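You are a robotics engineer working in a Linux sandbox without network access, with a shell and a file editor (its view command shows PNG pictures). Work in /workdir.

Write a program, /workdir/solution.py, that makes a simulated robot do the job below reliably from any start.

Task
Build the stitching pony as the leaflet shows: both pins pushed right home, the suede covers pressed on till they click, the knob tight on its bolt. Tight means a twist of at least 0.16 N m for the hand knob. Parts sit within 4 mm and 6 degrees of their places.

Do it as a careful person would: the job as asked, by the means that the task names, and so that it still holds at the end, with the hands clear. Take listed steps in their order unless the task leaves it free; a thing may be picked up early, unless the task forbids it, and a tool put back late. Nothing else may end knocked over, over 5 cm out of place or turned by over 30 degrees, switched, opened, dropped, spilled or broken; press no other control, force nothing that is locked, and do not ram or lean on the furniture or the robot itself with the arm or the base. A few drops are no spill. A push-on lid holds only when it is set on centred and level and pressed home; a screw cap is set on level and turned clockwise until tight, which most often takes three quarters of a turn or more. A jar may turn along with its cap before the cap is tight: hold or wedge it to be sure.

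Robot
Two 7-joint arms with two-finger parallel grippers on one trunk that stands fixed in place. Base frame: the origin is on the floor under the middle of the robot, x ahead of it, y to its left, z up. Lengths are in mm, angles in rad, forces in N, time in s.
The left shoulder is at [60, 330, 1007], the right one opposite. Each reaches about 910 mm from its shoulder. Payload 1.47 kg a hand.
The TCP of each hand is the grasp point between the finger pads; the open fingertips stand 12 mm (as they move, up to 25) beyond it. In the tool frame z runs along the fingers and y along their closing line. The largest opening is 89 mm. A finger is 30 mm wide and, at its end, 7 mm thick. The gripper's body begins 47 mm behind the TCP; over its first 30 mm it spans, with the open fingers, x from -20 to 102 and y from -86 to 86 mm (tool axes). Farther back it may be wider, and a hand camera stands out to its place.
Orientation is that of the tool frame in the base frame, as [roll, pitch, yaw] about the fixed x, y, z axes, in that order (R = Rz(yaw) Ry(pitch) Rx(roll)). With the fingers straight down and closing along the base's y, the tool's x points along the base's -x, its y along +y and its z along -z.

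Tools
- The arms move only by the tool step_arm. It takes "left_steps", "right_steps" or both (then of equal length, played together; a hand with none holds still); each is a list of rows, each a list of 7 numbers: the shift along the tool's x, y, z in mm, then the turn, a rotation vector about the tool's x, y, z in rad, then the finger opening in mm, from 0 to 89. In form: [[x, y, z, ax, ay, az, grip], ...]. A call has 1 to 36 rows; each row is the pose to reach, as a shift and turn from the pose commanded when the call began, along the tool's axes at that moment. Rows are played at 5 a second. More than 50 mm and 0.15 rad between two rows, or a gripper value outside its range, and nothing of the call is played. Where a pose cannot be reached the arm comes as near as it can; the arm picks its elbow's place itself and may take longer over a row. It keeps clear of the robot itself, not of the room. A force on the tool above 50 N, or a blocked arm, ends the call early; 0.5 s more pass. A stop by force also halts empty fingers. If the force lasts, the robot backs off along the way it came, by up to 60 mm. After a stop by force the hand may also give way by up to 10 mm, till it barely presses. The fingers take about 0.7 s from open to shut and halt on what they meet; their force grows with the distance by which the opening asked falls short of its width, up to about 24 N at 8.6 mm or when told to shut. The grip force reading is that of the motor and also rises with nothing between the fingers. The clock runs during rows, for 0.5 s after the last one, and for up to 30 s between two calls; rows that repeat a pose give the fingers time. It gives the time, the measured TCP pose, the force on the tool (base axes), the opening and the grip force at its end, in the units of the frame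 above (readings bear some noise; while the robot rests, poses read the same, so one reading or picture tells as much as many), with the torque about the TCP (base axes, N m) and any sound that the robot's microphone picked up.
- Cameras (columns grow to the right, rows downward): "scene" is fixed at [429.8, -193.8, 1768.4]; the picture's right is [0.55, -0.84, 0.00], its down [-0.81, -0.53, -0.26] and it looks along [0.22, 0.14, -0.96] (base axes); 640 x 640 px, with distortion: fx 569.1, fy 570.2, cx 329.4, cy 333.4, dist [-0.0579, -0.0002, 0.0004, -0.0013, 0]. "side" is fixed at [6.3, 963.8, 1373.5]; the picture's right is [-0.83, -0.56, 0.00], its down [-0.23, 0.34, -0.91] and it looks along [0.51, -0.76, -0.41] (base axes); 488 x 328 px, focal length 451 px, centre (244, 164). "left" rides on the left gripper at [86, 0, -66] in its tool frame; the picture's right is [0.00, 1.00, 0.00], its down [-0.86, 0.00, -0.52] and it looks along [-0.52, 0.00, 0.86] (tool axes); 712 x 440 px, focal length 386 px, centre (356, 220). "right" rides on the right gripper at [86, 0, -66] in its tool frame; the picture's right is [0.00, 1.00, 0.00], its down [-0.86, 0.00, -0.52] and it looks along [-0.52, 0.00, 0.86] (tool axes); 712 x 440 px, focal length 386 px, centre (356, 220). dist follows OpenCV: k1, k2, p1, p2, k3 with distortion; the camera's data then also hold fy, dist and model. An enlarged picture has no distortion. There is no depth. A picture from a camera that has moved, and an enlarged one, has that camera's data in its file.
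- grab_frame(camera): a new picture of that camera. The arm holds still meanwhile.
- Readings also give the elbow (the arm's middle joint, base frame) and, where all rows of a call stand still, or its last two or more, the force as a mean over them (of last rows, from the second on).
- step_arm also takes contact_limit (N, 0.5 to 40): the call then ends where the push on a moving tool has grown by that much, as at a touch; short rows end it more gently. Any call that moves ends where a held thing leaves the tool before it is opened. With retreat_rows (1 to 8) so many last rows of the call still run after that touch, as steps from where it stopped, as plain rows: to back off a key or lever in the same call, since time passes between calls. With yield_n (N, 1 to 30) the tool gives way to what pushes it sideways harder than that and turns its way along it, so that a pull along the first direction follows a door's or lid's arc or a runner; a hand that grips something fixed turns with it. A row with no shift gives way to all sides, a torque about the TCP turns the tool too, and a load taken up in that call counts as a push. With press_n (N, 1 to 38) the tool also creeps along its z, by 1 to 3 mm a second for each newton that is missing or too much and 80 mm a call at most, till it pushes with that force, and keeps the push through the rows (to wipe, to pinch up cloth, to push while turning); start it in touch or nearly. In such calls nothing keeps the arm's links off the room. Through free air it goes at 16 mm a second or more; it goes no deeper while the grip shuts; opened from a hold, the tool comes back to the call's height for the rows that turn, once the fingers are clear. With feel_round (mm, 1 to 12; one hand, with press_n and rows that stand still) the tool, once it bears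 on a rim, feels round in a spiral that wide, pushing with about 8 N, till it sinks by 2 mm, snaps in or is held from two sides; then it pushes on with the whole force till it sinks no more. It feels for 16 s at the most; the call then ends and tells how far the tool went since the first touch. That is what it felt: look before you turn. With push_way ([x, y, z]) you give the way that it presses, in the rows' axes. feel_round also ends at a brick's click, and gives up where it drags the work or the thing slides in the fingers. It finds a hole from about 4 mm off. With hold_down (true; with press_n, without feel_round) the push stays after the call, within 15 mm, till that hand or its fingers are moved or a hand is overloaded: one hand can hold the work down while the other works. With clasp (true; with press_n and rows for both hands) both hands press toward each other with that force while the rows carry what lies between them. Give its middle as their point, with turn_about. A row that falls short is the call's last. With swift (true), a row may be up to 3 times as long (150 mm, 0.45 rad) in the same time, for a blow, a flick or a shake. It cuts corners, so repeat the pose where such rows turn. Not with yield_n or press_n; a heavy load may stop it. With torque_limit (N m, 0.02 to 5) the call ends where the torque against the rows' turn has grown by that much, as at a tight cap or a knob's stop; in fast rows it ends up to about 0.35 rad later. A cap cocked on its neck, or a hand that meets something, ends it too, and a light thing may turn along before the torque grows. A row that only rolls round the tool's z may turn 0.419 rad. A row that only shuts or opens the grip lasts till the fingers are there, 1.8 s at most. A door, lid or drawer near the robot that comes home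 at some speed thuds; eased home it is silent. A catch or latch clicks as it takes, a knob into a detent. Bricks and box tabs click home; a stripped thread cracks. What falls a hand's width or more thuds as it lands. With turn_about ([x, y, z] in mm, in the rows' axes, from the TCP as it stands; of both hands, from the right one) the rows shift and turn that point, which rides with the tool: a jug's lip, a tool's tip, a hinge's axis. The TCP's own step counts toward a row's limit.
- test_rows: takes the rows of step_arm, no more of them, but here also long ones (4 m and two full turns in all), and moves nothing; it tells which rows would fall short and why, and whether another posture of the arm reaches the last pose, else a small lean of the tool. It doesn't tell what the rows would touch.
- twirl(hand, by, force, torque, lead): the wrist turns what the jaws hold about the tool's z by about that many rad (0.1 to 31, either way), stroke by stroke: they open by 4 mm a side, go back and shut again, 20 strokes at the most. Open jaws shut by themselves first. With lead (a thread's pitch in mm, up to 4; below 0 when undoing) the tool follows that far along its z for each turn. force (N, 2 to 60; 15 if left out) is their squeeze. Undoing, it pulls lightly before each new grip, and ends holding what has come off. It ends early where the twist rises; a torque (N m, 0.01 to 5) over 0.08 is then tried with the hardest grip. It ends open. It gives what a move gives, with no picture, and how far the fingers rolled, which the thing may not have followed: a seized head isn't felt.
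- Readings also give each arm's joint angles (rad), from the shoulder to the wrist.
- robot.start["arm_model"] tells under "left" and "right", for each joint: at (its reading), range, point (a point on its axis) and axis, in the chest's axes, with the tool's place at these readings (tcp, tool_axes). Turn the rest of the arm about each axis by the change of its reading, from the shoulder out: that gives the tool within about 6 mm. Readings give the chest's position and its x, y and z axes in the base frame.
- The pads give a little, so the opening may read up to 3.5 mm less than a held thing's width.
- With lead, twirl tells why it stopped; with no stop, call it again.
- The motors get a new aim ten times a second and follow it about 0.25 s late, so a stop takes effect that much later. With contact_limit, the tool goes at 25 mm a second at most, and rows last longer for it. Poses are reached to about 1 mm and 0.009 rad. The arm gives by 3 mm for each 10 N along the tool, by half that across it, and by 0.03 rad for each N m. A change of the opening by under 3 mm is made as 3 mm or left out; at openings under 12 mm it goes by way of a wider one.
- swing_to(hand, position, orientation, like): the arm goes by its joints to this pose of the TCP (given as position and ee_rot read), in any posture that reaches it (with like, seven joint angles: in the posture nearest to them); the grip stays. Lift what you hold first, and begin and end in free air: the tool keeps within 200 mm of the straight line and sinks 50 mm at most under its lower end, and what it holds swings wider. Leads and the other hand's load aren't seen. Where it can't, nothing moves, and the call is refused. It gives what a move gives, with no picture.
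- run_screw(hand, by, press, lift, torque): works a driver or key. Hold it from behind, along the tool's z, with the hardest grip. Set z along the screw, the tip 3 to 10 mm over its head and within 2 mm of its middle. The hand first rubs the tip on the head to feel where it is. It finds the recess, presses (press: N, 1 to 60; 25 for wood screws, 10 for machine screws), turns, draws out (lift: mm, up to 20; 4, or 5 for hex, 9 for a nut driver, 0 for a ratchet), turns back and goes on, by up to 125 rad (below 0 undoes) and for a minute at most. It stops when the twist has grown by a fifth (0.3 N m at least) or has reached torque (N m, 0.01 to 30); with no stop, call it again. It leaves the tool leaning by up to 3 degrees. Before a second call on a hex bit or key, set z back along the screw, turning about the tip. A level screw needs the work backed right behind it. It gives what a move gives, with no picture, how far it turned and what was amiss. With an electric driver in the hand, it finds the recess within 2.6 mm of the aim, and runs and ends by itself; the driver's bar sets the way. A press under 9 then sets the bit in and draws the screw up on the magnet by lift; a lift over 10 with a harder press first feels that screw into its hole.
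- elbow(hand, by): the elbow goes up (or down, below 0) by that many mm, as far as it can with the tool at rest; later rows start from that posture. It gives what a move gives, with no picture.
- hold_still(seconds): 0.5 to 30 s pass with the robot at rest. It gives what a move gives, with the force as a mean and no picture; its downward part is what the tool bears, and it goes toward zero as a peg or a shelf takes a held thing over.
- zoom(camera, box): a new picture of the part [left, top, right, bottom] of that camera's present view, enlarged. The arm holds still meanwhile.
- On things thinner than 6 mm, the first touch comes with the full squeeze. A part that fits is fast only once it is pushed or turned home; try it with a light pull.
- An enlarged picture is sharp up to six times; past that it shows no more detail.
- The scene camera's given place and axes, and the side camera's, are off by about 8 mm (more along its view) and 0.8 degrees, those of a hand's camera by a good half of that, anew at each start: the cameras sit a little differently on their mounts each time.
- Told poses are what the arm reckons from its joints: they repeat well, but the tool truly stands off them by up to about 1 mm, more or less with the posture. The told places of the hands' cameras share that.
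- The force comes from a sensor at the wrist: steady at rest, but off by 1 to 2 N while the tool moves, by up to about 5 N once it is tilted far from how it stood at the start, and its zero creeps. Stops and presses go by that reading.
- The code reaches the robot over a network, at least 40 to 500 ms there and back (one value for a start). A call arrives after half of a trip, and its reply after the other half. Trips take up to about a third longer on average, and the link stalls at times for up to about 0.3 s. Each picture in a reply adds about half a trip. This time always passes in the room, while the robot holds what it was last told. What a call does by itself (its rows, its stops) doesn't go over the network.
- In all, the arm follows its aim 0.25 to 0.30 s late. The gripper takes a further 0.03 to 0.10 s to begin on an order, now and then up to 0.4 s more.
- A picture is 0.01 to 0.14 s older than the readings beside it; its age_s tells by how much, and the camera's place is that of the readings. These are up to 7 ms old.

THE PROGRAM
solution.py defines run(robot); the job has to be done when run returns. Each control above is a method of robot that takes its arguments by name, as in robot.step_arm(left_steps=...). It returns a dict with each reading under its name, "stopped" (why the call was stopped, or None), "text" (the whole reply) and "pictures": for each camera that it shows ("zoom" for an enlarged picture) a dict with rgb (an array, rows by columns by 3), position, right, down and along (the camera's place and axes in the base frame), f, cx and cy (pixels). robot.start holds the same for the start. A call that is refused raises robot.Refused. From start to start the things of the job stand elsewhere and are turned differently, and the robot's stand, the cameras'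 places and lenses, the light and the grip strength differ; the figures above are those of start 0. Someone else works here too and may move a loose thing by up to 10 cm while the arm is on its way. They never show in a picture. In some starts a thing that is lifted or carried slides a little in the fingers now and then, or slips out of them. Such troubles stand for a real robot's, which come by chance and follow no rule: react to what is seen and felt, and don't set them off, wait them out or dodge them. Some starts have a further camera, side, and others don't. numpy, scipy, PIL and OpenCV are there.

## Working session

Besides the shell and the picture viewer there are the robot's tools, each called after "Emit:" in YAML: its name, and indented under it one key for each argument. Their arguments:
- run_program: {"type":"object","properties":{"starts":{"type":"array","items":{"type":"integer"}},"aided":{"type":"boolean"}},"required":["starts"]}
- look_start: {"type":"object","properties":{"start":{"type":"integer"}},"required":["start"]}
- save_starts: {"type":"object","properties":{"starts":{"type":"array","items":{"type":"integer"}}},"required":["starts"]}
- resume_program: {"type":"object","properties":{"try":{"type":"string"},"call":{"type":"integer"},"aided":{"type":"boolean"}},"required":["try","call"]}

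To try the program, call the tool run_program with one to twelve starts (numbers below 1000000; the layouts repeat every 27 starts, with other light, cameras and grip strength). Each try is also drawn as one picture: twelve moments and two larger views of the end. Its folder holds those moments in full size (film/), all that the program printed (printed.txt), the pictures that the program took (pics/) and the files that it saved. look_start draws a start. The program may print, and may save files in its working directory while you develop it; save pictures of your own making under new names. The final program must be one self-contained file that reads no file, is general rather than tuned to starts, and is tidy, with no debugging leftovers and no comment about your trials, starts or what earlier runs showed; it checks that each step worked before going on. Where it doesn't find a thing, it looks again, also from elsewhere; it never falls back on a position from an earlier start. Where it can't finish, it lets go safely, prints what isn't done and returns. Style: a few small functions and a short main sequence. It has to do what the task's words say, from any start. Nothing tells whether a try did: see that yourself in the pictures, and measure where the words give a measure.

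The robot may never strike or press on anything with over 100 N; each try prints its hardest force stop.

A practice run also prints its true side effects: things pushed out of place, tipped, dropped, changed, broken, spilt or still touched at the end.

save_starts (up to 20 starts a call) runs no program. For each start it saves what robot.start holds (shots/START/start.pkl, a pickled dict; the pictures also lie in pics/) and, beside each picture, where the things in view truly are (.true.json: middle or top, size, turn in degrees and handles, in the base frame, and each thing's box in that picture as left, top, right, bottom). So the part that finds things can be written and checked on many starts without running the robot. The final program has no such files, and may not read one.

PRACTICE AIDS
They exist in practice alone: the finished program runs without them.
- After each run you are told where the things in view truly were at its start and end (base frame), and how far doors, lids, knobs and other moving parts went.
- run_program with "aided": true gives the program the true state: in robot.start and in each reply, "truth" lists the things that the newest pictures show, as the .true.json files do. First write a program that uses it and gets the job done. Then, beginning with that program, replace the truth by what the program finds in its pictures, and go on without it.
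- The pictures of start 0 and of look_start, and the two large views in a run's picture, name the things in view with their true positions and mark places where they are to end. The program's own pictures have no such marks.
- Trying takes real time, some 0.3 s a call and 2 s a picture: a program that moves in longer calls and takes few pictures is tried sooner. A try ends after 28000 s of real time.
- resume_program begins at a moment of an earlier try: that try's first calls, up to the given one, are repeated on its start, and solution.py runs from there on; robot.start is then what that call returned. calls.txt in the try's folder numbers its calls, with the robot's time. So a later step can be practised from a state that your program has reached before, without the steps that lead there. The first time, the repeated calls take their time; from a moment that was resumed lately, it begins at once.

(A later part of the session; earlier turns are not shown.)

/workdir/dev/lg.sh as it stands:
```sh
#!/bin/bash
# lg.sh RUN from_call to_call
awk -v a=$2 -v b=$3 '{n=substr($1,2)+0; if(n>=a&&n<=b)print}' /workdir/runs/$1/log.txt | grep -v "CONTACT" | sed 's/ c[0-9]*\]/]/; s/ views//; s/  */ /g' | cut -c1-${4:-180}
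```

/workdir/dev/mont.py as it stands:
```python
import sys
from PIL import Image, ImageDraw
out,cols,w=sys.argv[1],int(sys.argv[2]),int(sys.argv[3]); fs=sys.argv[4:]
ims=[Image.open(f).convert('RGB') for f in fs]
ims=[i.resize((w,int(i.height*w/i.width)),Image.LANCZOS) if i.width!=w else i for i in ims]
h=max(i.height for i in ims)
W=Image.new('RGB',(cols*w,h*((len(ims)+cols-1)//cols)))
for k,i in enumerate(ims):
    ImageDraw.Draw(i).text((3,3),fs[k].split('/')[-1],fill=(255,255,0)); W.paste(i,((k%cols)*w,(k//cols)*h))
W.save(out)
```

Emit:
run_program:
  starts: [594,622,651,683,712,741,770,801,829,841]
  aided: true

```text
start 594: the program ran to its end; ended at 1695 s after 845 calls; force stops 0; side effects: none; picture: runs/044_start594/film.png
truly, at the start (base frame, mm): pony base middle [711.0, 20.0, 769.0], turned -2.0 degrees; spacer block middle [859.0, -212.0, 768.0], turned 39.0 degrees; pony jaw middle [718.0, 304.0, 842.0], turned -90.0 degrees; red headed pin middle [638.0, 343.0, 765.0], turned -179.0 degrees; pony jaw middle [752.0, 269.0, 844.0], turned -87.0 degrees; red headed pin middle [590.0, -333.0, 765.0], turned 178.0 degrees; carriage bolt middle [570.0, 301.0, 765.0], turned 20.0 degrees; wide washer middle [670.0, -215.0, 763.0], turned -180.0 degrees; reel post middle [670.0, -370.0, 784.0], turned 90.0 degrees; waxed thread reel middle [717.0, -372.0, 772.0], turned -35.0 degrees; round wax cake middle [758.0, -241.0, 762.0], turned -118.0 degrees; suede jaw cover middle [807.0, 193.0, 755.0], turned 3.0 degrees; suede jaw cover middle [699.0, 167.0, 754.0], turned -87.0 degrees; hand knob middle [671.0, -258.0, 762.0], turned 71.0 degrees; jaw board middle [666.0, 296.0, 758.0], turned -87.0 degrees; pony parts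 board middle [685.0, -290.0, 754.0], turned -90.0 degrees
truly, at the end (base frame, mm): pony base middle [615.0, -2.0, 769.0], turned -91.0 degrees; spacer block middle [615.0, -2.0, 786.0], turned 89.0 degrees; pony jaw middle [615.0, -18.0, 861.0], turned 89.0 degrees; red headed pin middle [627.0, 15.0, 782.0], turned 179.0 degrees; pony jaw middle [615.0, 14.0, 861.0], turned -91.0 degrees; red headed pin middle [602.0, -19.0, 782.0], turned -1.0 degrees; carriage bolt middle [614.0, -7.0, 864.0], turned -91.0 degrees; wide washer middle [614.0, -37.0, 863.0], turned 179.0 degrees; reel post middle [617.0, 99.0, 781.0], turned 138.0 degrees; waxed thread reel middle [617.0, 99.0, 781.0], turned -61.0 degrees; round wax cake middle [613.0, -101.0, 759.0], turned -60.0 degrees; suede jaw cover middle [615.0, 6.0, 949.0], turned 89.0 degrees; suede jaw cover middle [615.0, -10.0, 949.0], turned 89.0 degrees; hand knob middle [614.0, -53.0, 863.0], turned -4.0 degrees
The pony is built.
cpu 296 MB 227

start 622: the program ran to its end; ended at 1578 s after 770 calls; force stops 0; side effects: none; picture: runs/044_start622/film.png
truly, at the start (base frame, mm): pony base middle [709.0, -14.0, 769.0], turned -7.0 degrees; spacer block middle [738.0, -171.0, 777.0], turned -75.0 degrees; pony jaw middle [720.0, 353.0, 844.0], turned -90.0 degrees; red headed pin middle [610.0, 338.0, 765.0], turned 178.0 degrees; pony jaw middle [636.0, 151.0, 757.0], turned 90.0 degrees; red headed pin middle [540.0, -333.0, 765.0], turned 178.0 degrees; carriage bolt middle [540.0, 299.0, 765.0], turned 52.0 degrees; wide washer middle [620.0, -215.0, 763.0], turned -180.0 degrees; reel post middle [620.0, -370.0, 784.0], turned 90.0 degrees; waxed thread reel middle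 [720.0, -370.0, 772.0], turned 90.0 degrees; round wax cake middle [689.0, -299.0, 762.0], turned -64.0 degrees; suede jaw cover middle [720.0, 205.0, 761.0], turned -90.0 degrees; suede jaw cover middle [557.0, 178.0, 756.0], turned -127.0 degrees; hand knob middle [606.0, -306.0, 762.0], turned 176.0 degrees; pony parts board middle [635.0, -290.0, 754.0], turned -90.0 degrees; jaw board middle [635.0, 290.0, 758.0], turned -90.0 degrees
truly, at the end (base frame, mm): pony base middle [718.0, -1.0, 769.0], turned -93.0 degrees; spacer block middle [717.0, -1.0, 786.0], turned -93.0 degrees; pony jaw middle [719.0, 15.0, 861.0], turned -93.0 degrees; red headed pin middle [731.0, 16.0, 782.0], turned 107.0 degrees; pony jaw middle [717.0, -17.0, 861.0], turned 87.0 degrees; red headed pin middle [705.0, -17.0, 782.0], turned -3.0 degrees; carriage bolt middle [717.0, -6.0, 864.0], turned 177.0 degrees; wide washer middle [716.0, -36.0, 863.0], turned 177.0 degrees; reel post middle [723.0, 99.0, 781.0], turned 100.0 degrees; waxed thread reel middle [723.0, 98.0, 781.0], turned 175.0 degrees; round wax cake middle [713.0, -100.0, 759.0], turned 13.0 degrees; suede jaw cover middle [718.0, 7.0, 949.0], turned -93.0 degrees; suede jaw cover middle [717.0, -10.0, 949.0], turned 87.0 degrees; hand knob middle [715.0, -52.0, 863.0], turned 177.0 degrees
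The pony is built.
cpu 266 MB 226

start 651: the program ran to its end; ended at 1377 s after 826 calls; force stops 0; side effects: none; picture: runs/044_start651/film.png
truly, at the start (base frame, mm): pony base middle [708.0, -38.0, 769.0], turned -146.0 degrees; spacer block middle [817.0, -246.0, 777.0], turned -172.0 degrees; pony jaw middle [768.0, 283.0, 844.0], turned -90.0 degrees; red headed pin middle [658.0, 268.0, 765.0], turned 179.0 degrees; pony jaw middle [708.0, 199.0, 844.0], turned 145.0 degrees; red headed pin middle [571.0, -333.0, 765.0], turned 166.0 degrees; carriage bolt middle [589.0, 228.0, 765.0], turned 16.0 degrees; wide washer middle [675.0, -236.0, 763.0], turned 167.0 degrees; reel post middle [641.0, -387.0, 784.0], turned 77.0 degrees; waxed thread reel middle [697.0, -375.0, 772.0], turned -32.0 degrees; round wax cake middle [756.0, -331.0, 762.0], turned 77.0 degrees; suede jaw cover middle [858.0, 204.0, 747.0], turned -147.0 degrees; suede jaw cover middle [684.0, 135.0, 761.0], turned -90.0 degrees; hand knob middle [659.0, -309.0, 762.0], turned 77.0 degrees; jaw board middle [684.0, 220.0, 758.0], turned -90.0 degrees
truly, at the end (base frame, mm): pony base middle [717.0, -50.0, 769.0], turned -92.0 degrees; spacer block middle [716.0, -51.0, 786.0], turned -92.0 degrees; pony jaw middle [717.0, -34.0, 861.0], turned -93.0 degrees; red headed pin middle [729.0, -34.0, 782.0], turned 178.0 degrees; pony jaw middle [716.0, -67.0, 861.0], turned 88.0 degrees; red headed pin middle [703.0, -67.0, 782.0], turned -3.0 degrees; carriage bolt middle [716.0, -55.0, 864.0], turned -93.0 degrees; wide washer middle [714.0, -85.0, 863.0], turned 177.0 degrees; reel post middle [721.0, 49.0, 781.0], turned 160.0 degrees;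 waxed thread reel middle [720.0, 50.0, 781.0], turned 18.0 degrees; round wax cake middle [713.0, -150.0, 759.0], turned -129.0 degrees; suede jaw cover middle [716.0, -59.0, 949.0], turned -93.0 degrees; suede jaw cover middle [717.0, -42.0, 949.0], turned -93.0 degrees; hand knob middle [713.0, -102.0, 863.0], turned 177.0 degrees
The pony is built.
cpu 292 MB 230

start 683: the program ran to its end; ended at 1425 s after 813 calls; force stops 0; side effects: none; picture: runs/044_start683/film.png
truly, at the start (base frame, mm): pony base middle [610.0, -43.0, 769.0], turned -11.0 degrees; spacer block middle [698.0, -224.0, 777.0], turned -17.0 degrees; pony jaw middle [664.0, 327.0, 844.0], turned -83.0 degrees; red headed pin middle [557.0, 298.0, 765.0], turned -175.0 degrees; pony jaw middle [604.0, 304.0, 758.0], turned 99.0 degrees; red headed pin middle [491.0, -382.0, 765.0], turned 178.0 degrees; carriage bolt middle [492.0, 251.0, 765.0], turned 59.0 degrees; wide washer middle [571.0, -264.0, 763.0], turned -180.0 degrees; reel post middle [571.0, -419.0, 784.0], turned 90.0 degrees; waxed thread reel middle [671.0, -419.0, 772.0], turned 90.0 degrees; round wax cake middle [671.0, -339.0, 762.0], turned 90.0 degrees; suede jaw cover middle [745.0, 151.0, 752.0], turned -11.0 degrees; suede jaw cover middle [599.0, 169.0, 761.0], turned -83.0 degrees; hand knob middle [592.0, -368.0, 762.0], turned -137.0 degrees; pony parts board middle [586.0, -339.0, 754.0], turned -90.0 degrees; jaw board middle [588.0, 254.0, 758.0], turned -83.0 degrees
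truly, at the end (base frame, mm): pony base middle [505.0, -42.0, 769.0], turned -92.0 degrees; spacer block middle [505.0, -42.0, 786.0], turned 87.0 degrees; pony jaw middle [506.0, -26.0, 861.0], turned -93.0 degrees; red headed pin middle [518.0, -24.0, 782.0], turned 114.0 degrees; pony jaw middle [505.0, -58.0, 861.0], turned 87.0 degrees; red headed pin middle [493.0, -59.0, 782.0], turned 169.0 degrees; carriage bolt middle [505.0, -47.0, 864.0], turned -92.0 degrees; wide washer middle [504.0, -77.0, 863.0], turned 179.0 degrees; reel post middle [509.0, 58.0, 781.0], turned 93.0 degrees; waxed thread reel middle [508.0, 58.0, 781.0], turned 95.0 degrees; round wax cake middle [501.0, -141.0, 759.0], turned -160.0 degrees; suede jaw cover middle [505.0, -51.0, 949.0], turned 87.0 degrees; suede jaw cover middle [505.0, -34.0, 949.0], turned -93.0 degrees; hand knob middle [504.0, -93.0, 863.0], turned 176.0 degrees
Starting this step afresh: the wax isn't where it was
The pony is built.
cpu 319 MB 227

start 712: the program ran to its end; ended at 1679 s after 881 calls; force stops 0; side effects: none; picture: runs/044_start712/film.png
truly, at the start (base frame, mm): pony base middle [706.0, -23.0, 769.0], turned -157.0 degrees; spacer block middle [842.0, -200.0, 768.0], turned -92.0 degrees; pony jaw middle [595.0, 168.0, 757.0], turned 54.0 degrees; red headed pin middle [647.0, 349.0, 765.0], turned 176.0 degrees; pony jaw middle [753.0, 270.0, 844.0], turned -93.0 degrees; red headed pin middle [590.0, -333.0, 765.0], turned 178.0 degrees; carriage bolt middle [575.0, 314.0, 765.0], turned -15.0 degrees; wide washer middle [670.0, -215.0, 763.0], turned -180.0 degrees; reel post middle [670.0, -370.0, 784.0], turned 90.0 degrees; waxed thread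 reel middle [715.0, -359.0, 772.0], turned 19.0 degrees; round wax cake middle [637.0, -332.0, 762.0], turned 2.0 degrees; suede jaw cover middle [791.0, 167.0, 754.0], turned -92.0 degrees; suede jaw cover middle [599.0, 250.0, 756.0], turned -39.0 degrees; hand knob middle [712.0, -294.0, 762.0], turned 60.0 degrees; pony parts board middle [685.0, -290.0, 754.0], turned -90.0 degrees; jaw board middle [670.0, 300.0, 758.0], turned -92.0 degrees
truly, at the end (base frame, mm): pony base middle [728.0, 7.0, 769.0], turned -93.0 degrees; spacer block middle [728.0, 7.0, 786.0], turned -93.0 degrees; pony jaw middle [728.0, -9.0, 861.0], turned 87.0 degrees; red headed pin middle [741.0, 24.0, 782.0], turned 176.0 degrees; pony jaw middle [729.0, 23.0, 861.0], turned -94.0 degrees; red headed pin middle [715.0, -10.0, 782.0], turned -3.0 degrees; carriage bolt middle [728.0, 2.0, 864.0], turned 176.0 degrees; wide washer middle [726.0, -28.0, 863.0], turned 177.0 degrees; reel post middle [734.0, 106.0, 781.0], turned 102.0 degrees; waxed thread reel middle [733.0, 106.0, 781.0], turned -16.0 degrees; round wax cake middle [723.0, -92.0, 759.0], turned 155.0 degrees; suede jaw cover middle [728.0, 15.0, 949.0], turned 86.0 degrees; suede jaw cover middle [728.0, -2.0, 949.0], turned 87.0 degrees; hand knob middle [725.0, -44.0, 863.0], turned -8.0 degrees
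Starting this step afresh: the bolt isn't where it was
Starting this step afresh: the right hand got no good hold on the wax
The pony is built.
cpu 299 MB 230

start 741: the program ran to its end; ended at 1353 s after 821 calls; force stops 0; side effects: none; picture: runs/044_start741/film.png
truly, at the start (base frame, mm): pony base middle [663.0, -117.0, 769.0], turned 7.0 degrees; spacer block middle [736.0, -221.0, 768.0], turned -153.0 degrees; pony jaw middle [634.0, 166.0, 769.0], turned 177.0 degrees; red headed pin middle [611.0, 189.0, 765.0], turned 0.0 degrees; pony jaw middle [720.0, 113.0, 844.0], turned -90.0 degrees; red headed pin middle [531.0, -458.0, 765.0], turned 177.0 degrees; carriage bolt middle [540.0, 149.0, 765.0], turned 135.0 degrees; wide washer middle [613.0, -341.0, 763.0], turned 180.0 degrees; reel post middle [611.0, -496.0, 784.0], turned 89.0 degrees; waxed thread reel middle [711.0, -498.0, 772.0], turned 89.0 degrees; round wax cake middle [702.0, -423.0, 762.0], turned -23.0 degrees; suede jaw cover middle [799.0, 86.0, 747.0], turned 108.0 degrees; suede jaw cover middle [673.0, 47.0, 756.0], turned 164.0 degrees; hand knob middle [592.0, -446.0, 762.0], turned 75.0 degrees; jaw board middle [635.0, 140.0, 758.0], turned -90.0 degrees; pony parts board middle [627.0, -416.0, 754.0], turned -91.0 degrees
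truly, at the end (base frame, mm): pony base middle [553.0, -139.0, 769.0], turned -92.0 degrees; spacer block middle [553.0, -139.0, 786.0], turned -91.0 degrees; pony jaw middle [553.0, -155.0, 861.0], turned 89.0 degrees; red headed pin middle [565.0, -122.0, 782.0], turned 100.0 degrees; pony jaw middle [553.0, -123.0, 861.0], turned -91.0 degrees; red headed pin middle [540.0, -155.0, 782.0], turned -1.0 degrees; carriage bolt middle [553.0, -144.0, 864.0], turned 179.0 degrees; wide washer middle [553.0, -174.0, 863.0], turned 179.0 degrees; reel post middle [556.0, -39.0, 781.0], turned -31.0 degrees; waxed thread reel middle [557.0, -39.0, 781.0], turned 116.0 degrees; round wax cake middle [549.0, -238.0, 759.0], turned 95.0 degrees; suede jaw cover middle [553.0, -148.0, 949.0], turned -91.0 degrees; suede jaw cover middle [553.0, -132.0, 948.0], turned 89.0 degrees; hand knob middle [552.0, -191.0, 863.0], turned -3.0 degrees
Starting this step afresh: the right hand got no good hold on the cover
The pony is built.
cpu 299 MB 231

start 770: the program ran to its end; ended at 1760 s after 1040 calls; force stops 0; side effects: none; picture: runs/044_start770/film.png
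truly, at the start (base frame, mm): pony base middle [660.0, -129.0, 769.0], turned 166.0 degrees; spacer block middle [794.0, -287.0, 772.0], turned 51.0 degrees; pony jaw middle [661.0, 246.0, 763.0], turned -32.0 degrees; red headed pin middle [662.0, 293.0, 756.0], turned 145.0 degrees; pony jaw middle [723.0, 167.0, 844.0], turned -91.0 degrees; red headed pin middle [537.0, -422.0, 765.0], turned 176.0 degrees; carriage bolt middle [544.0, 207.0, 765.0], turned 37.0 degrees; wide washer middle [621.0, -307.0, 763.0], turned 178.0 degrees; reel post middle [615.0, -462.0, 784.0], turned 88.0 degrees; waxed thread reel middle [715.0, -466.0, 772.0], turned 88.0 degrees; round wax cake middle [718.0, -386.0, 762.0], turned 88.0 degrees; suede jaw cover middle [749.0, 28.0, 747.0], turned 44.0 degrees; suede jaw cover middle [571.0, 70.0, 755.0], turned -91.0 degrees; hand knob middle [618.0, -382.0, 762.0], turned 88.0 degrees; jaw board middle [639.0, 196.0, 758.0], turned -91.0 degrees; pony parts board middle [633.0, -383.0, 754.0], turned -92.0 degrees
truly, at the end (base frame, mm): pony base middle [557.0, -118.0, 769.0], turned -90.0 degrees; spacer block middle [557.0, -118.0, 786.0], turned 90.0 degrees; pony jaw middle [557.0, -102.0, 861.0], turned -90.0 degrees; red headed pin middle [568.0, -100.0, 782.0], turned -180.0 degrees; pony jaw middle [557.0, -135.0, 861.0], turned 90.0 degrees; red headed pin middle [545.0, -136.0, 782.0], turned 1.0 degrees; carriage bolt middle [557.0, -123.0, 864.0], turned -179.0 degrees; wide washer middle [557.0, -153.0, 863.0], turned -175.0 degrees; reel post middle [558.0, -18.0, 781.0], turned -56.0 degrees; waxed thread reel middle [558.0, -19.0, 781.0], turned -110.0 degrees; round wax cake middle [557.0, -218.0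, 759.0], turned -152.0 degrees; suede jaw cover middle [557.0, -127.0, 949.0], turned 90.0 degrees; suede jaw cover middle [557.0, -111.0, 948.0], turned 90.0 degrees; hand knob middle [557.0, -170.0, 863.0], turned -178.0 degrees
Starting this step afresh: the spacer slipped out of the right hand
Starting this step afresh: the jaw slipped out of the left hand
Starting this step afresh: the reel slipped out of the right hand
Starting this step afresh: the reel slipped out of the right hand
The pony is built.
cpu 363 MB 227

start 801: the program ran to its end; ended at 1434 s after 797 calls; force stops 0; side effects: none; picture: runs/044_start801/film.png
truly, at the start (base frame, mm): pony base middle [707.0, -165.0, 769.0], turned 99.0 degrees; spacer block middle [748.0, -359.0, 777.0], turned 62.0 degrees; pony jaw middle [763.0, 177.0, 774.0], turned 101.0 degrees; red headed pin middle [610.0, 188.0, 765.0], turned 178.0 degrees; pony jaw middle [486.0, 154.0, 754.0], turned -69.0 degrees; red headed pin middle [540.0, -483.0, 765.0], turned 178.0 degrees; carriage bolt middle [540.0, 149.0, 765.0], turned -32.0 degrees; wide washer middle [620.0, -365.0, 763.0], turned -180.0 degrees; reel post middle [620.0, -520.0, 784.0], turned 90.0 degrees; waxed thread reel middle [720.0, -520.0, 772.0], turned 90.0 degrees; round wax cake middle [685.0, -430.0, 762.0], turned 81.0 degrees; suede jaw cover middle [779.0, 29.0, 747.0], turned -14.0 degrees; suede jaw cover middle [626.0, 85.0, 756.0], turned 65.0 degrees; hand knob middle [617.0, -411.0, 762.0], turned 24.0 degrees; jaw board middle [635.0, 140.0, 758.0], turned -90.0 degrees; pony parts board middle [635.0, -440.0, 754.0], turned -90.0 degrees
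truly, at the end (base frame, mm): pony base middle [557.0, -152.0, 769.0], turned -92.0 degrees; spacer block middle [557.0, -152.0, 786.0], turned 88.0 degrees; pony jaw middle [556.0, -168.0, 861.0], turned 88.0 degrees; red headed pin middle [569.0, -135.0, 782.0], turned 161.0 degrees; pony jaw middle [558.0, -135.0, 861.0], turned -92.0 degrees; red headed pin middle [544.0, -168.0, 782.0], turned -2.0 degrees; carriage bolt middle [557.0, -156.0, 864.0], turned -92.0 degrees; wide washer middle [556.0, -186.0, 863.0], turned 178.0 degrees; reel post middle [561.0, -52.0, 781.0], turned 34.0 degrees; waxed thread reel middle [561.0, -52.0, 781.0], turned 107.0 degrees; round wax cake middle [553.0, -251.0, 759.0], turned -172.0 degrees; suede jaw cover middle [557.0, -143.0, 949.0], turned 88.0 degrees; suede jaw cover middle [557.0, -160.0, 949.0], turned 87.0 degrees; hand knob middle [555.0, -203.0, 863.0], turned -2.0 degrees
The pony is built.
cpu 296 MB 226

start 829: the program ran to its end; ended at 1490 s after 770 calls; force stops 0; side effects: none; picture: runs/044_start829/film.png
truly, at the start (base frame, mm): pony base middle [624.0, 39.0, 769.0], turned -161.0 degrees; spacer block middle [673.0, -78.0, 755.0], turned -55.0 degrees; pony jaw middle [670.0, 403.0, 844.0], turned -90.0 degrees; red headed pin middle [560.0, 388.0, 765.0], turned 178.0 degrees; pony jaw middle [695.0, 342.0, 844.0], turned -109.0 degrees; red headed pin middle [477.0, -282.0, 765.0], turned 176.0 degrees; carriage bolt middle [490.0, 349.0, 765.0], turned 17.0 degrees; wide washer middle [561.0, -167.0, 763.0], turned 178.0 degrees; reel post middle [556.0, -322.0, 784.0], turned 88.0 degrees; waxed thread reel middle [656.0, -325.0, 772.0], turned 88.0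 degrees; round wax cake middle [654.0, -205.0, 762.0], turned 96.0 degrees; suede jaw cover middle [667.0, 282.0, 756.0], turned -63.0 degrees; suede jaw cover middle [516.0, 209.0, 754.0], turned -90.0 degrees; hand knob middle [580.0, -214.0, 762.0], turned -72.0 degrees; pony parts board middle [573.0, -242.0, 754.0], turned -92.0 degrees; jaw board middle [585.0, 340.0, 758.0], turned -90.0 degrees
truly, at the end (base frame, mm): pony base middle [508.0, 26.0, 769.0], turned -91.0 degrees; spacer block middle [508.0, 26.0, 786.0], turned -92.0 degrees; pony jaw middle [509.0, 43.0, 861.0], turned -92.0 degrees; red headed pin middle [520.0, 43.0, 782.0], turned -180.0 degrees; pony jaw middle [508.0, 10.0, 861.0], turned 88.0 degrees; red headed pin middle [496.0, 9.0, 782.0], turned -1.0 degrees; carriage bolt middle [508.0, 22.0, 864.0], turned -92.0 degrees; wide washer middle [507.0, -8.0, 863.0], turned 179.0 degrees; reel post middle [511.0, 126.0, 781.0], turned 138.0 degrees; waxed thread reel middle [511.0, 126.0, 781.0], turned 92.0 degrees; round wax cake middle [506.0, -73.0, 759.0], turned 174.0 degrees; suede jaw cover middle [508.0, 18.0, 949.0], turned 88.0 degrees; suede jaw cover middle [508.0, 35.0, 949.0], turned 88.0 degrees; hand knob middle [506.0, -25.0, 863.0], turned -2.0 degrees
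The pony is built.
cpu 301 MB 228

start 841: the program ran to its end; ended at 1461 s after 881 calls; force stops 0; side effects: none; picture: runs/044_start841/film.png
truly, at the start (base frame, mm): pony base middle [565.0, 60.0, 769.0], turned 153.0 degrees; spacer block middle [693.0, -164.0, 768.0], turned -171.0 degrees; pony jaw middle [644.0, 381.0, 844.0], turned 93.0 degrees; red headed pin middle [515.0, 370.0, 765.0], turned -178.0 degrees; pony jaw middle [650.0, 312.0, 778.0], turned -141.0 degrees; red headed pin middle [418.0, -295.0, 765.0], turned -173.0 degrees; carriage bolt middle [447.0, 327.0, 765.0], turned -4.0 degrees; wide washer middle [479.0, -166.0, 763.0], turned -171.0 degrees; reel post middle [502.0, -319.0, 784.0], turned 99.0 degrees; waxed thread reel middle [601.0, -304.0, 772.0], turned 99.0 degrees; round wax cake middle [556.0, -192.0, 762.0], turned -67.0 degrees; suede jaw cover middle [698.0, 227.0, 753.0], turned 3.0 degrees; suede jaw cover middle [508.0, 261.0, 756.0], turned -137.0 degrees; hand knob middle [519.0, -260.0, 762.0], turned -107.0 degrees; jaw board middle [543.0, 323.0, 758.0], turned -87.0 degrees; pony parts board middle [505.0, -238.0, 754.0], turned -81.0 degrees
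truly, at the end (base frame, mm): pony base middle [555.0, 42.0, 769.0], turned -93.0 degrees; spacer block middle [555.0, 42.0, 786.0], turned -93.0 degrees; pony jaw middle [554.0, 26.0, 861.0], turned 87.0 degrees; red headed pin middle [567.0, 59.0, 782.0], turned 177.0 degrees; pony jaw middle [556.0, 58.0, 861.0], turned -93.0 degrees; red headed pin middle [542.0, 26.0, 782.0], turned -3.0 degrees; carriage bolt middle [555.0, 38.0, 864.0], turned -93.0 degrees; wide washer middle [553.0, 8.0, 863.0], turned 177.0 degrees; reel post middle [560.0, 143.0, 781.0], turned 101.0 degrees; waxed thread reel middle [559.0, 143.0, 781.0], turned 79.0 degrees; round wax cake middle [550.0, -57.0, 759.0], turned 61.0 degrees; suede jaw cover middle [555.0, 51.0, 949.0], turned 87.0 degrees; suede jaw cover middle [555.0, 34.0, 949.0], turned -93.0 degrees; hand knob middle [552.0, -9.0, 863.0], turned 175.0 degrees; jaw board middle [543.0, 323.0, 758.0], turned -87.0 degrees
The pony is built.
cpu 306 MB 230
```

```bash
cd /workdir; grep -il "leant\|hardest press" runs/044_*/log.txt runs/044_*/printed.txt runs/044_*/calls.txt; grep -h "leant\|hardest press\|thud\|crack" runs/044_*/log.txt | cut -c1-200 | head -20; for r in runs/044_*; do echo $r $(grep -c "find base" $r/log.txt) $(grep "screw" $r/log.txt | tail -1 | cut -c1-90); done
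```

```text
[102 184s c59]     > heard: thud | stopped (right hand): the held thing left the tool
runs/044_start594 4 [701 1421s c249] screw 0.08 -> 0.08 Mz -0.251 F [-0.7 1. 0.5] w 35.6 at [614. -66.6
runs/044_start622 4 [637 1312s c225] screw 0.08 -> 0.08 Mz -0.263 F [ 1.3 0.4 -0.3] w 34.7 at [713.4 -66.7
runs/044_start651 4 [695 1155s c251] screw 0.08 -> 0.08 Mz -0.305 F [-0.8 -0.8 0.2] w 35.5 at [ 713.5 -113.
runs/044_start683 5 [648 1142s c261] screw 0.08 -> 0.08 Mz -0.423 F [ 0.4 -1.1 0.9] w 34.4 at [ 501.8 -105.
runs/044_start712 6 [706 1349s c246] screw 0.08 -> 0.08 Mz -0.297 F [-0.3 -0.1 -0.2] w 34.9 at [723.6 -56.6
runs/044_start741 5 [676 1127s c254] screw 0.08 -> 0.08 Mz -0.210 F [-0. -1.8 3.1] w 34.5 at [ 552.1 -203.
runs/044_start770 8 [816 1390s c299] screw 0.08 -> 0.08 Mz -0.330 F [ 0.7 -0.7 0.6] w 34.9 at [ 558.4 -183.
runs/044_start801 4 [643 1177s c248] screw 0.08 -> 0.08 Mz -0.309 F [ 0.2 -0.4 -0.5] w 35.6 at [ 557.2 -214.
runs/044_start829 4 [642 1241s c255] screw 0.08 -> 0.08 Mz -0.304 F [-1.5 0.9 0.2] w 34.4 at [504.7 -37.6
runs/044_start841 4 [675 1146s c243] screw 0.08 -> 0.08 Mz -0.330 F [-0.6 0.4 -1.5] w 35.6 at [551.9 -20.9
```

```bash
cd /workdir; grep -n "PRINT" runs/041_start34/log.txt | cut -c1-200; ls runs | grep -E "start(7|34)$"; grep -n "bolt\|cover" runs/041_start34/log.txt | grep "find\|grip\|INSTALL" | head -40 | cut -c1-200
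```

```text
228:[535 791s c110] PRINT Starting this step afresh: the cover is nowhere to be seen
239:[621 914s c122] PRINT Starting this step afresh: the cover is nowhere to be seen
250:[664 972s c131] PRINT Starting this step afresh: no hand can get at the bolt
259:[686 1009s c137] PRINT Starting this step afresh: no hand can get at the bolt
350:[977 1435s c190] PRINT Starting this step afresh: the jaw isn't where it was
398:[1068 1565s c204] PRINT Starting this step afresh: the cover doesn't go in
446:[1144 1674s c213] PRINT Starting this step afresh: the cover doesn't go in
494:[1220 1780s c222] PRINT Starting this step afresh: the cover doesn't go in
495:[1220 1780s c222] PRINT Stopped, as it failed too often. Not done: cover, bolt, washer, knob, wax, post, reel
026_start7
036_start7
041_start34
12:[33 41s c12] find cover [515.3 155.8 762.9] up [0.12, 0.01, 0.99] 0.82 15 views true[ 0.3 -0.2  0.9]
13:[33 41s c13] find cover [699.3  99.7 753.1] up [0.99, 0.16, 0.01] 0.86 15 views true[ 0.3 -0.3  0.1]
21:[33 41s c25] find bolt [475.3 166.  754.7] up [0.96, 0.22, -0.19] 0.74 15 views true[ 1.3 -1.  -0.3]
164:[323 492s c74] INSTALL cover
166:[332 508s c76]   find cover [699.6  99.8 753.3] up [0.98, 0.17, 0.07] 0.84 2 views true[ 0.6 -0.2  0.3]
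167:[332 508s c77]  grip cover left price 5.7 w 54.5 z [0.0, 0.18, -0.98] -> [-0.01, -1.0, -0.0] local [17.9 -0.  22. ]
186:[361 547s c80] INSTALL cover
188:[371 563s c81]   find cover [515.5 155.9 763.4] up [0.11, 0.02, 0.99] 0.86 2 views true[0.5 0.9 0.4]
190:[377 572s c83]   find bolt [474.5 166.7 755.9] up [0.99, 0.1, -0.12] 0.90 2 views true[0.5 0.7 0.9]
191:[377 572s c88]  grip bolt left price 7.0 w 8 z [-0.38, 0.12, -0.92] -> [-0.0, -0.5, -0.87] local [24. -0. 35.]
204:[401 605s c91] INSTALL cover
206:[410 619s c92]   find cover [513.1 115.2 763.9] up [0.85, -0.03, 0.52] 0.00 2 views true[  16.1 -176.8   -4.1]
207:[419 632s c94]   find cover [497.2 292.  768.5] up [0.01, 0.06, 1.0] 0.80 4 views true[0.2 0.  0.5]
208:[426 642s c95]   find cover [497.4 292.  769.1] up [0.03, 0.07, 1.0] 0.90 2 views true[ 0.4 -0.   1.1]
210:[431 650s c97]   find bolt [489.5 249.3 766.2] up [1.0, 0.06, -0.0] 0.90 2 views true[-0.5  0.3  1.2]
211:[431 650s c98]  grip bolt left price 15.9 w 8 z [-0.06, 0.0, -1.0] -> [0.06, 0.14, -0.99] local [23.1 -0.  42. ]
219:[445 672s c99] INSTALL cover
221:[451 682s c100]   find cover [458.8 315.8 765.7] up [0.19, -0.0, 0.98] 0.00 2 views true[ -50.2  373.8 -183.3]
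222:[462 698s c102]   find cover [678.  518.9 765.1] up [0.13, -0.55, 0.82] 0.51 4 views true[-25.  570.9  11.1]
223:[469 709s c103]   find cover [679.3 529.5 767.9] up [0.4, 0.75, -0.52] 0.42 2 views true[-23.7 581.5  13.9]
224:[479 713s c104]   find cover [676.  515.8 765.5] up [0.04, -0.59, 0.8] 0.61 8 views true[-27.  567.8  11.5]
225:[486 724s c105]   find cover [680.1 533.6 784.4] up [-0.24, 0.74, 0.62] 0.45 2 views true[-22.9 585.6  30.4]
226:[524 775s c109]   find cover [676.4 515.4 764.7] up [0.04, -0.55, 0.83] 0.63 15 views true[-26.6 567.4  10.7]
227:[535 791s c110]   find cover [678.1 529.  773.6] up [-0.29, -0.83, -0.47] 0.46 2 views true[-24.9 581.   19.6]
232:[545 808s c111] INSTALL cover
234:[557 826s c114]   find cover [678.9 519.3 766. ] up [-0.15, -0.68, 0.72] 0.47 4 views true[-24.1 571.3  12. ]
235:[566 831s c115]   find cover [676.7 514.3 767. ] up [0.01, -0.69, 0.72] 0.60 8 views true[-26.3 566.3  13. ]
236:[572 842s c116]   find cover [672.2 519.8 770.5] up [0.31, 0.9, -0.31] 0.48 2 views true[-30.8 571.8  16.5]
237:[610 897s c121]   find cover [676.9 510.9 768.5] up [-0.09, -0.71, 0.7] 0.61 15 views true[-26.1 562.9  14.5]
238:[621 914s c122]   find cover [677.6 528.5 771.1] up [0.28, 0.8, -0.54] 0.45 2 views true[-25.4 580.5  17.1]
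243:[631 931s c123] INSTALL cover
245:[642 947s c125]   find cover [675.1 514.9 768.5] up [0.07, -0.79, 0.61] 0.47 4 views true[-27.9 566.9  14.5]
246:[651 951s c127]   find cover [702.8 -52.3 753.6] up [0.07, 0.03, 1.0] 0.96 8 views true[-0.2 -0.3 -0.4]
247:[657 962s c128]   find cover [702.  -50.7 752.5] up [0.06, 0.01, 1.0] 0.82 2 views true[-1.   1.3 -1.5]
249:[664 972s c129]   find bolt [659.4 -50.6 745.2] up [0.84, -0.54, -0.06] 0.72 2 views true[-0.6  0.4 -2.8]
254:[673 990s c132] INSTALL cover
256:[680 999s c133]   find cover [702.6 -50.9 751.1] up [0.07, 0.01, 1.0] 0.92 2 views true[-0.4  1.1 -2.9]
258:[686 1009s c135]   find bolt [660.8 -50.8 745.8] up [0.92, -0.38, -0.12] 0.77 2 views true[ 0.8  0.2 -2.2]
263:[696 1031s c138] INSTALL cover
265:[705 1044s c139]   find cover [701.7 -52.9 751.4] up [0.06, 0.02, 1.0] 0.82 2 views true[-1.3 -0.9 -2.6]
```

```bash
cd /workdir; ls runs/041_start34/ | grep jpg | sed -n 1,200p | tr '\n' ' ' | cut -c1-2500; bash dev/lg.sh 041_start34 361 445 200
```

```text
d0060_find_base.jpg d0063_re_base.jpg d0070_load_base.jpg d0073_load_base.jpg d0079_find_base.jpg d0086_find_spacer.jpg d0090_re_spacer.jpg d0100_load_spacer.jpg d0104_load_spacer.jpg d0108_re_spacer.jpg d0115_find_jaw.jpg d0121_re_jaw.jpg d0134_load_jaw.jpg d0140_load_jaw.jpg d0146_load_jaw.jpg d0151_load_jaw.jpg d0156_re_jaw.jpg d0162_find_jaw.jpg d0167_re_jaw.jpg d0180_load_jaw.jpg d0185_load_jaw.jpg d0190_re_jaw.jpg d0197_find_pin.jpg d0201_re_pin.jpg d0216_load_pin.jpg d0227_load_pin.jpg d0234_load_pin.jpg d0241_load_pin.jpg d0248_re_pin.jpg d0256_find_pin.jpg d0259_re_pin.jpg d0272_load_pin.jpg d0283_load_pin.jpg d0290_load_pin.jpg d0297_load_pin.jpg d0304_load_pin.jpg d0311_load_pin.jpg d0316_load_pin.jpg d0323_re_pin.jpg d0332_find_cover.jpg d0336_re_cover.jpg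 d0349_load_cover.jpg d0354_load_cover.jpg d0361_re_cover.jpg d0371_find_cover.jpg d0377_find_bolt.jpg d0380_re_bolt.jpg d0392_load_bolt.jpg d0392_re_jaw_board.jpg d0396_load_bolt.jpg d0396_re_jaw_board.jpg d0401_re_bolt.jpg d0401_re_jaw_board.jpg d0410_find_cover.jpg d0419_find_cover.jpg d0426_find_cover.jpg d0431_find_bolt.jpg d0433_re_bolt.jpg d0440_load_bolt.jpg d0443_load_bolt.jpg d0451_find_cover.jpg d0462_find_cover.jpg d0469_find_cover.jpg d0486_find_cover.jpg d0535_find_cover.jpg d0545_find_base.jpg d0557_find_cover.jpg d0572_find_cover.jpg d0621_find_cover.jpg d0631_find_base.jpg d0642_find_cover.jpg d0657_find_cover.jpg d0664_find_bolt.jpg d0673_find_base.jpg d0680_find_cover.jpg d0686_find_bolt.jpg d0696_find_base.jpg d0705_find_cover.jpg d0712_find_bolt.jpg d0716_re_bolt.jpg d0726_load_bolt.jpg d0726_re_jaw_board.jpg d0730_load_bolt.jpg d0730_re_jaw_board.jpg d0735_re_bolt.jpg d0735_re_jaw_board.jpg d0742_find_cover.jpg d0752_find_cover.jpg d0767_find_cover.jpg d0773_find_bolt.jpg d0781_re_bolt.jpg d0789_load_bolt.jpg d0792_load_bolt.jpg d0802_find_cover.jpg d0813_find_cover.jpg d0818_find_cover.jpg d0837_find_cover.jpg d0845_find_bolt.jpg d0850_re_bolt.jpg d0861_load_bolt.jpg d0861_re_jaw_board.jpg d0865_load_bolt.jpg d0865_re_jaw_board.jpg d0870_re_bolt.jpg d0870_re_jaw_board.jpg d0878_find_cover.jpg d0888_find_cover.jpg d0903_find_cover.jpg d0908_find_bolt.jpg d0910_re_bolt.jpg d0918_load_bolt.jpg d0921_load_bolt.jpg d0931_find_cover.jpg d0940_find_cover.jpg d0944_find_cover.jpg d0959_find_cover.jpg d0963_re_cover.jpg d0992_find_base.jpg d1002_find_base.jpg d1008_find_base.jpg d1019_find_cover.jpg d1023_find_cover.jpg d1026_re_cover.jpg d1039_load_cover.jpg d1044_load_cover.jpg
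[361 547s] recheck base d[-0.2 -0.5 -1.4] r[-0.2 0.1 -0.1] share 0.85/1609 3 true[-0.2 -0. 0.3]
[361 547s] recheck jaw d[ 0. 0.1 -0. ] r[0. 0. 0.2] share 0.87/232 3 true[0. 0.5 0.3]
[361 547s] recheck cover d[-0.6 0.8 0.3] r[-0.1 -0.1 -0.6] share 0.89/229 3 true[-0.1 0. 0.4]
[361 547s] rest cover short 0.3 fast True
[361 547s] checkpoint 361
[361 547s] INSTALL cover
[361 547s] LOCATE cover
[371 563s] find cover [515.5 155.9 763.4] up [0.11, 0.02, 0.99] 0.86 2 true[0.5 0.9 0.4]
[371 563s] LOCATE bolt
[377 572s] find bolt [474.5 166.7 755.9] up [0.99, 0.1, -0.12] 0.90 2 true[0.5 0.7 0.9]
[377 572s] grip bolt left price 7.0 w 8 z [-0.38, 0.12, -0.92] -> [-0.0, -0.5, -0.87] local [24. -0. 35.]
[380 582s] recheck bolt d[-0.1 -0.4 0.1] r[ 0. 0.2 -0.1] share 0.70/78 1 true[0.4 0.2 1. ]
[383 586s] width 8.0 F [-0.9 -1.6 -0.1]
[384 589s] PUT bolt STAGE [489.8 286.5 765. ] up[1. 0. 0.]
[392 598s] recheck jaw board d[ 0.2 -1. 0.1] r[-0.1 -0.1 0.1] share 0.76/555 2 true[ 0.3 -0.6 0.6]
[392 598s] load bolt tool d [-0.1 0. -0.2] r [0. 0.4 0. ] share 0.60/196 2 true[-1.1 -0.6 0.7]
[394 602s] push 6 short 0.5 side [-0.2 0. -0. ] F [-0.6 -0.3 -0.1] w 8.0
[396 602s] recheck jaw board d[-0.2 0.5 -0.3] r[ 0. -0.2 0. ] share 0.74/457 2 true[ 0.1 -0.1 0.4]
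[396 602s] load bolt tool d [0.1 0. 0.1] r [ 0. -0.3 0. ] share 0.60/183 2 true[-1.1 -0.2 0.6]
[401 605s] recheck jaw board d[-0. -0.2 0.4] r[ 0.1 -0.1 -0. ] share 0.75/830 3 true[ 0.1 -0.3 0.8]
[401 605s] recheck bolt d[-0.2 -0.2 -0.1] r[-0.1 0. 0.2] share 0.72/445 3 true[-0.5 0.1 0.5]
[401 605s] rest bolt short 0.9 fast False
[401 605s] INSTALL cover
[401 605s] LOCATE cover
[410 619s] find cover [513.1 115.2 763.9] up [0.85, -0.03, 0.52] 0.00 2 true[ 16.1 -176.8 -4.1]
[419 632s] find cover [497.2 292. 768.5] up [0.01, 0.06, 1.0] 0.80 4 true[0.2 0. 0.5]
[426 642s] find cover [497.4 292. 769.1] up [0.03, 0.07, 1.0] 0.90 2 true[ 0.4 -0. 1.1]
[426 642s] LOCATE bolt
[431 650s] find bolt [489.5 249.3 766.2] up [1.0, 0.06, -0.0] 0.90 2 true[-0.5 0.3 1.2]
[431 650s] grip bolt left price 15.9 w 8 z [-0.06, 0.0, -1.0] -> [0.06, 0.14, -0.99] local [23.1 -0. 42. ]
[433 655s] recheck bolt d[ 0.3 0.3 -0.2] r[ 0.1 -0.1 0.1] share 0.87/91 1 true[-0.2 0.6 1. ]
[436 660s] width 8.0 F [-0.8 -0.3 0.4]
[437 662s] PUT bolt STAGE [696.4 -44.3 750.9] up[ 1. 0.1 -0.1]
[440 666s] load bolt tool d [-0.1 -0. -0. ] r [-0. 0.3 -0. ] share 0.35/94 1 true[-0. 1.5 0.9]
[442 668s] push 6 short 0.5 side [-0.3 -1.2 0. ] F [-2. 0.4 4.3] w 7.7
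[443 668s] load bolt tool d [-0.1 -0. -0. ] r [-0. 0.2 -0. ] share 0.31/94 1 true[-0.4 1.8 0.6]
[445 672s] rest bolt short 0.8 fast False
[445 672s] INSTALL cover
[445 672s] LOCATE cover
```

```bash
cd /workdir; python3 dev/mont.py /tmp/m.jpg 1 1700 runs/041_start34/d0371_find_cover.jpg runs/041_start34/d0426_find_cover.jpg runs/041_start34/d0657_find_cover.jpg
```

```text
(no output)
```

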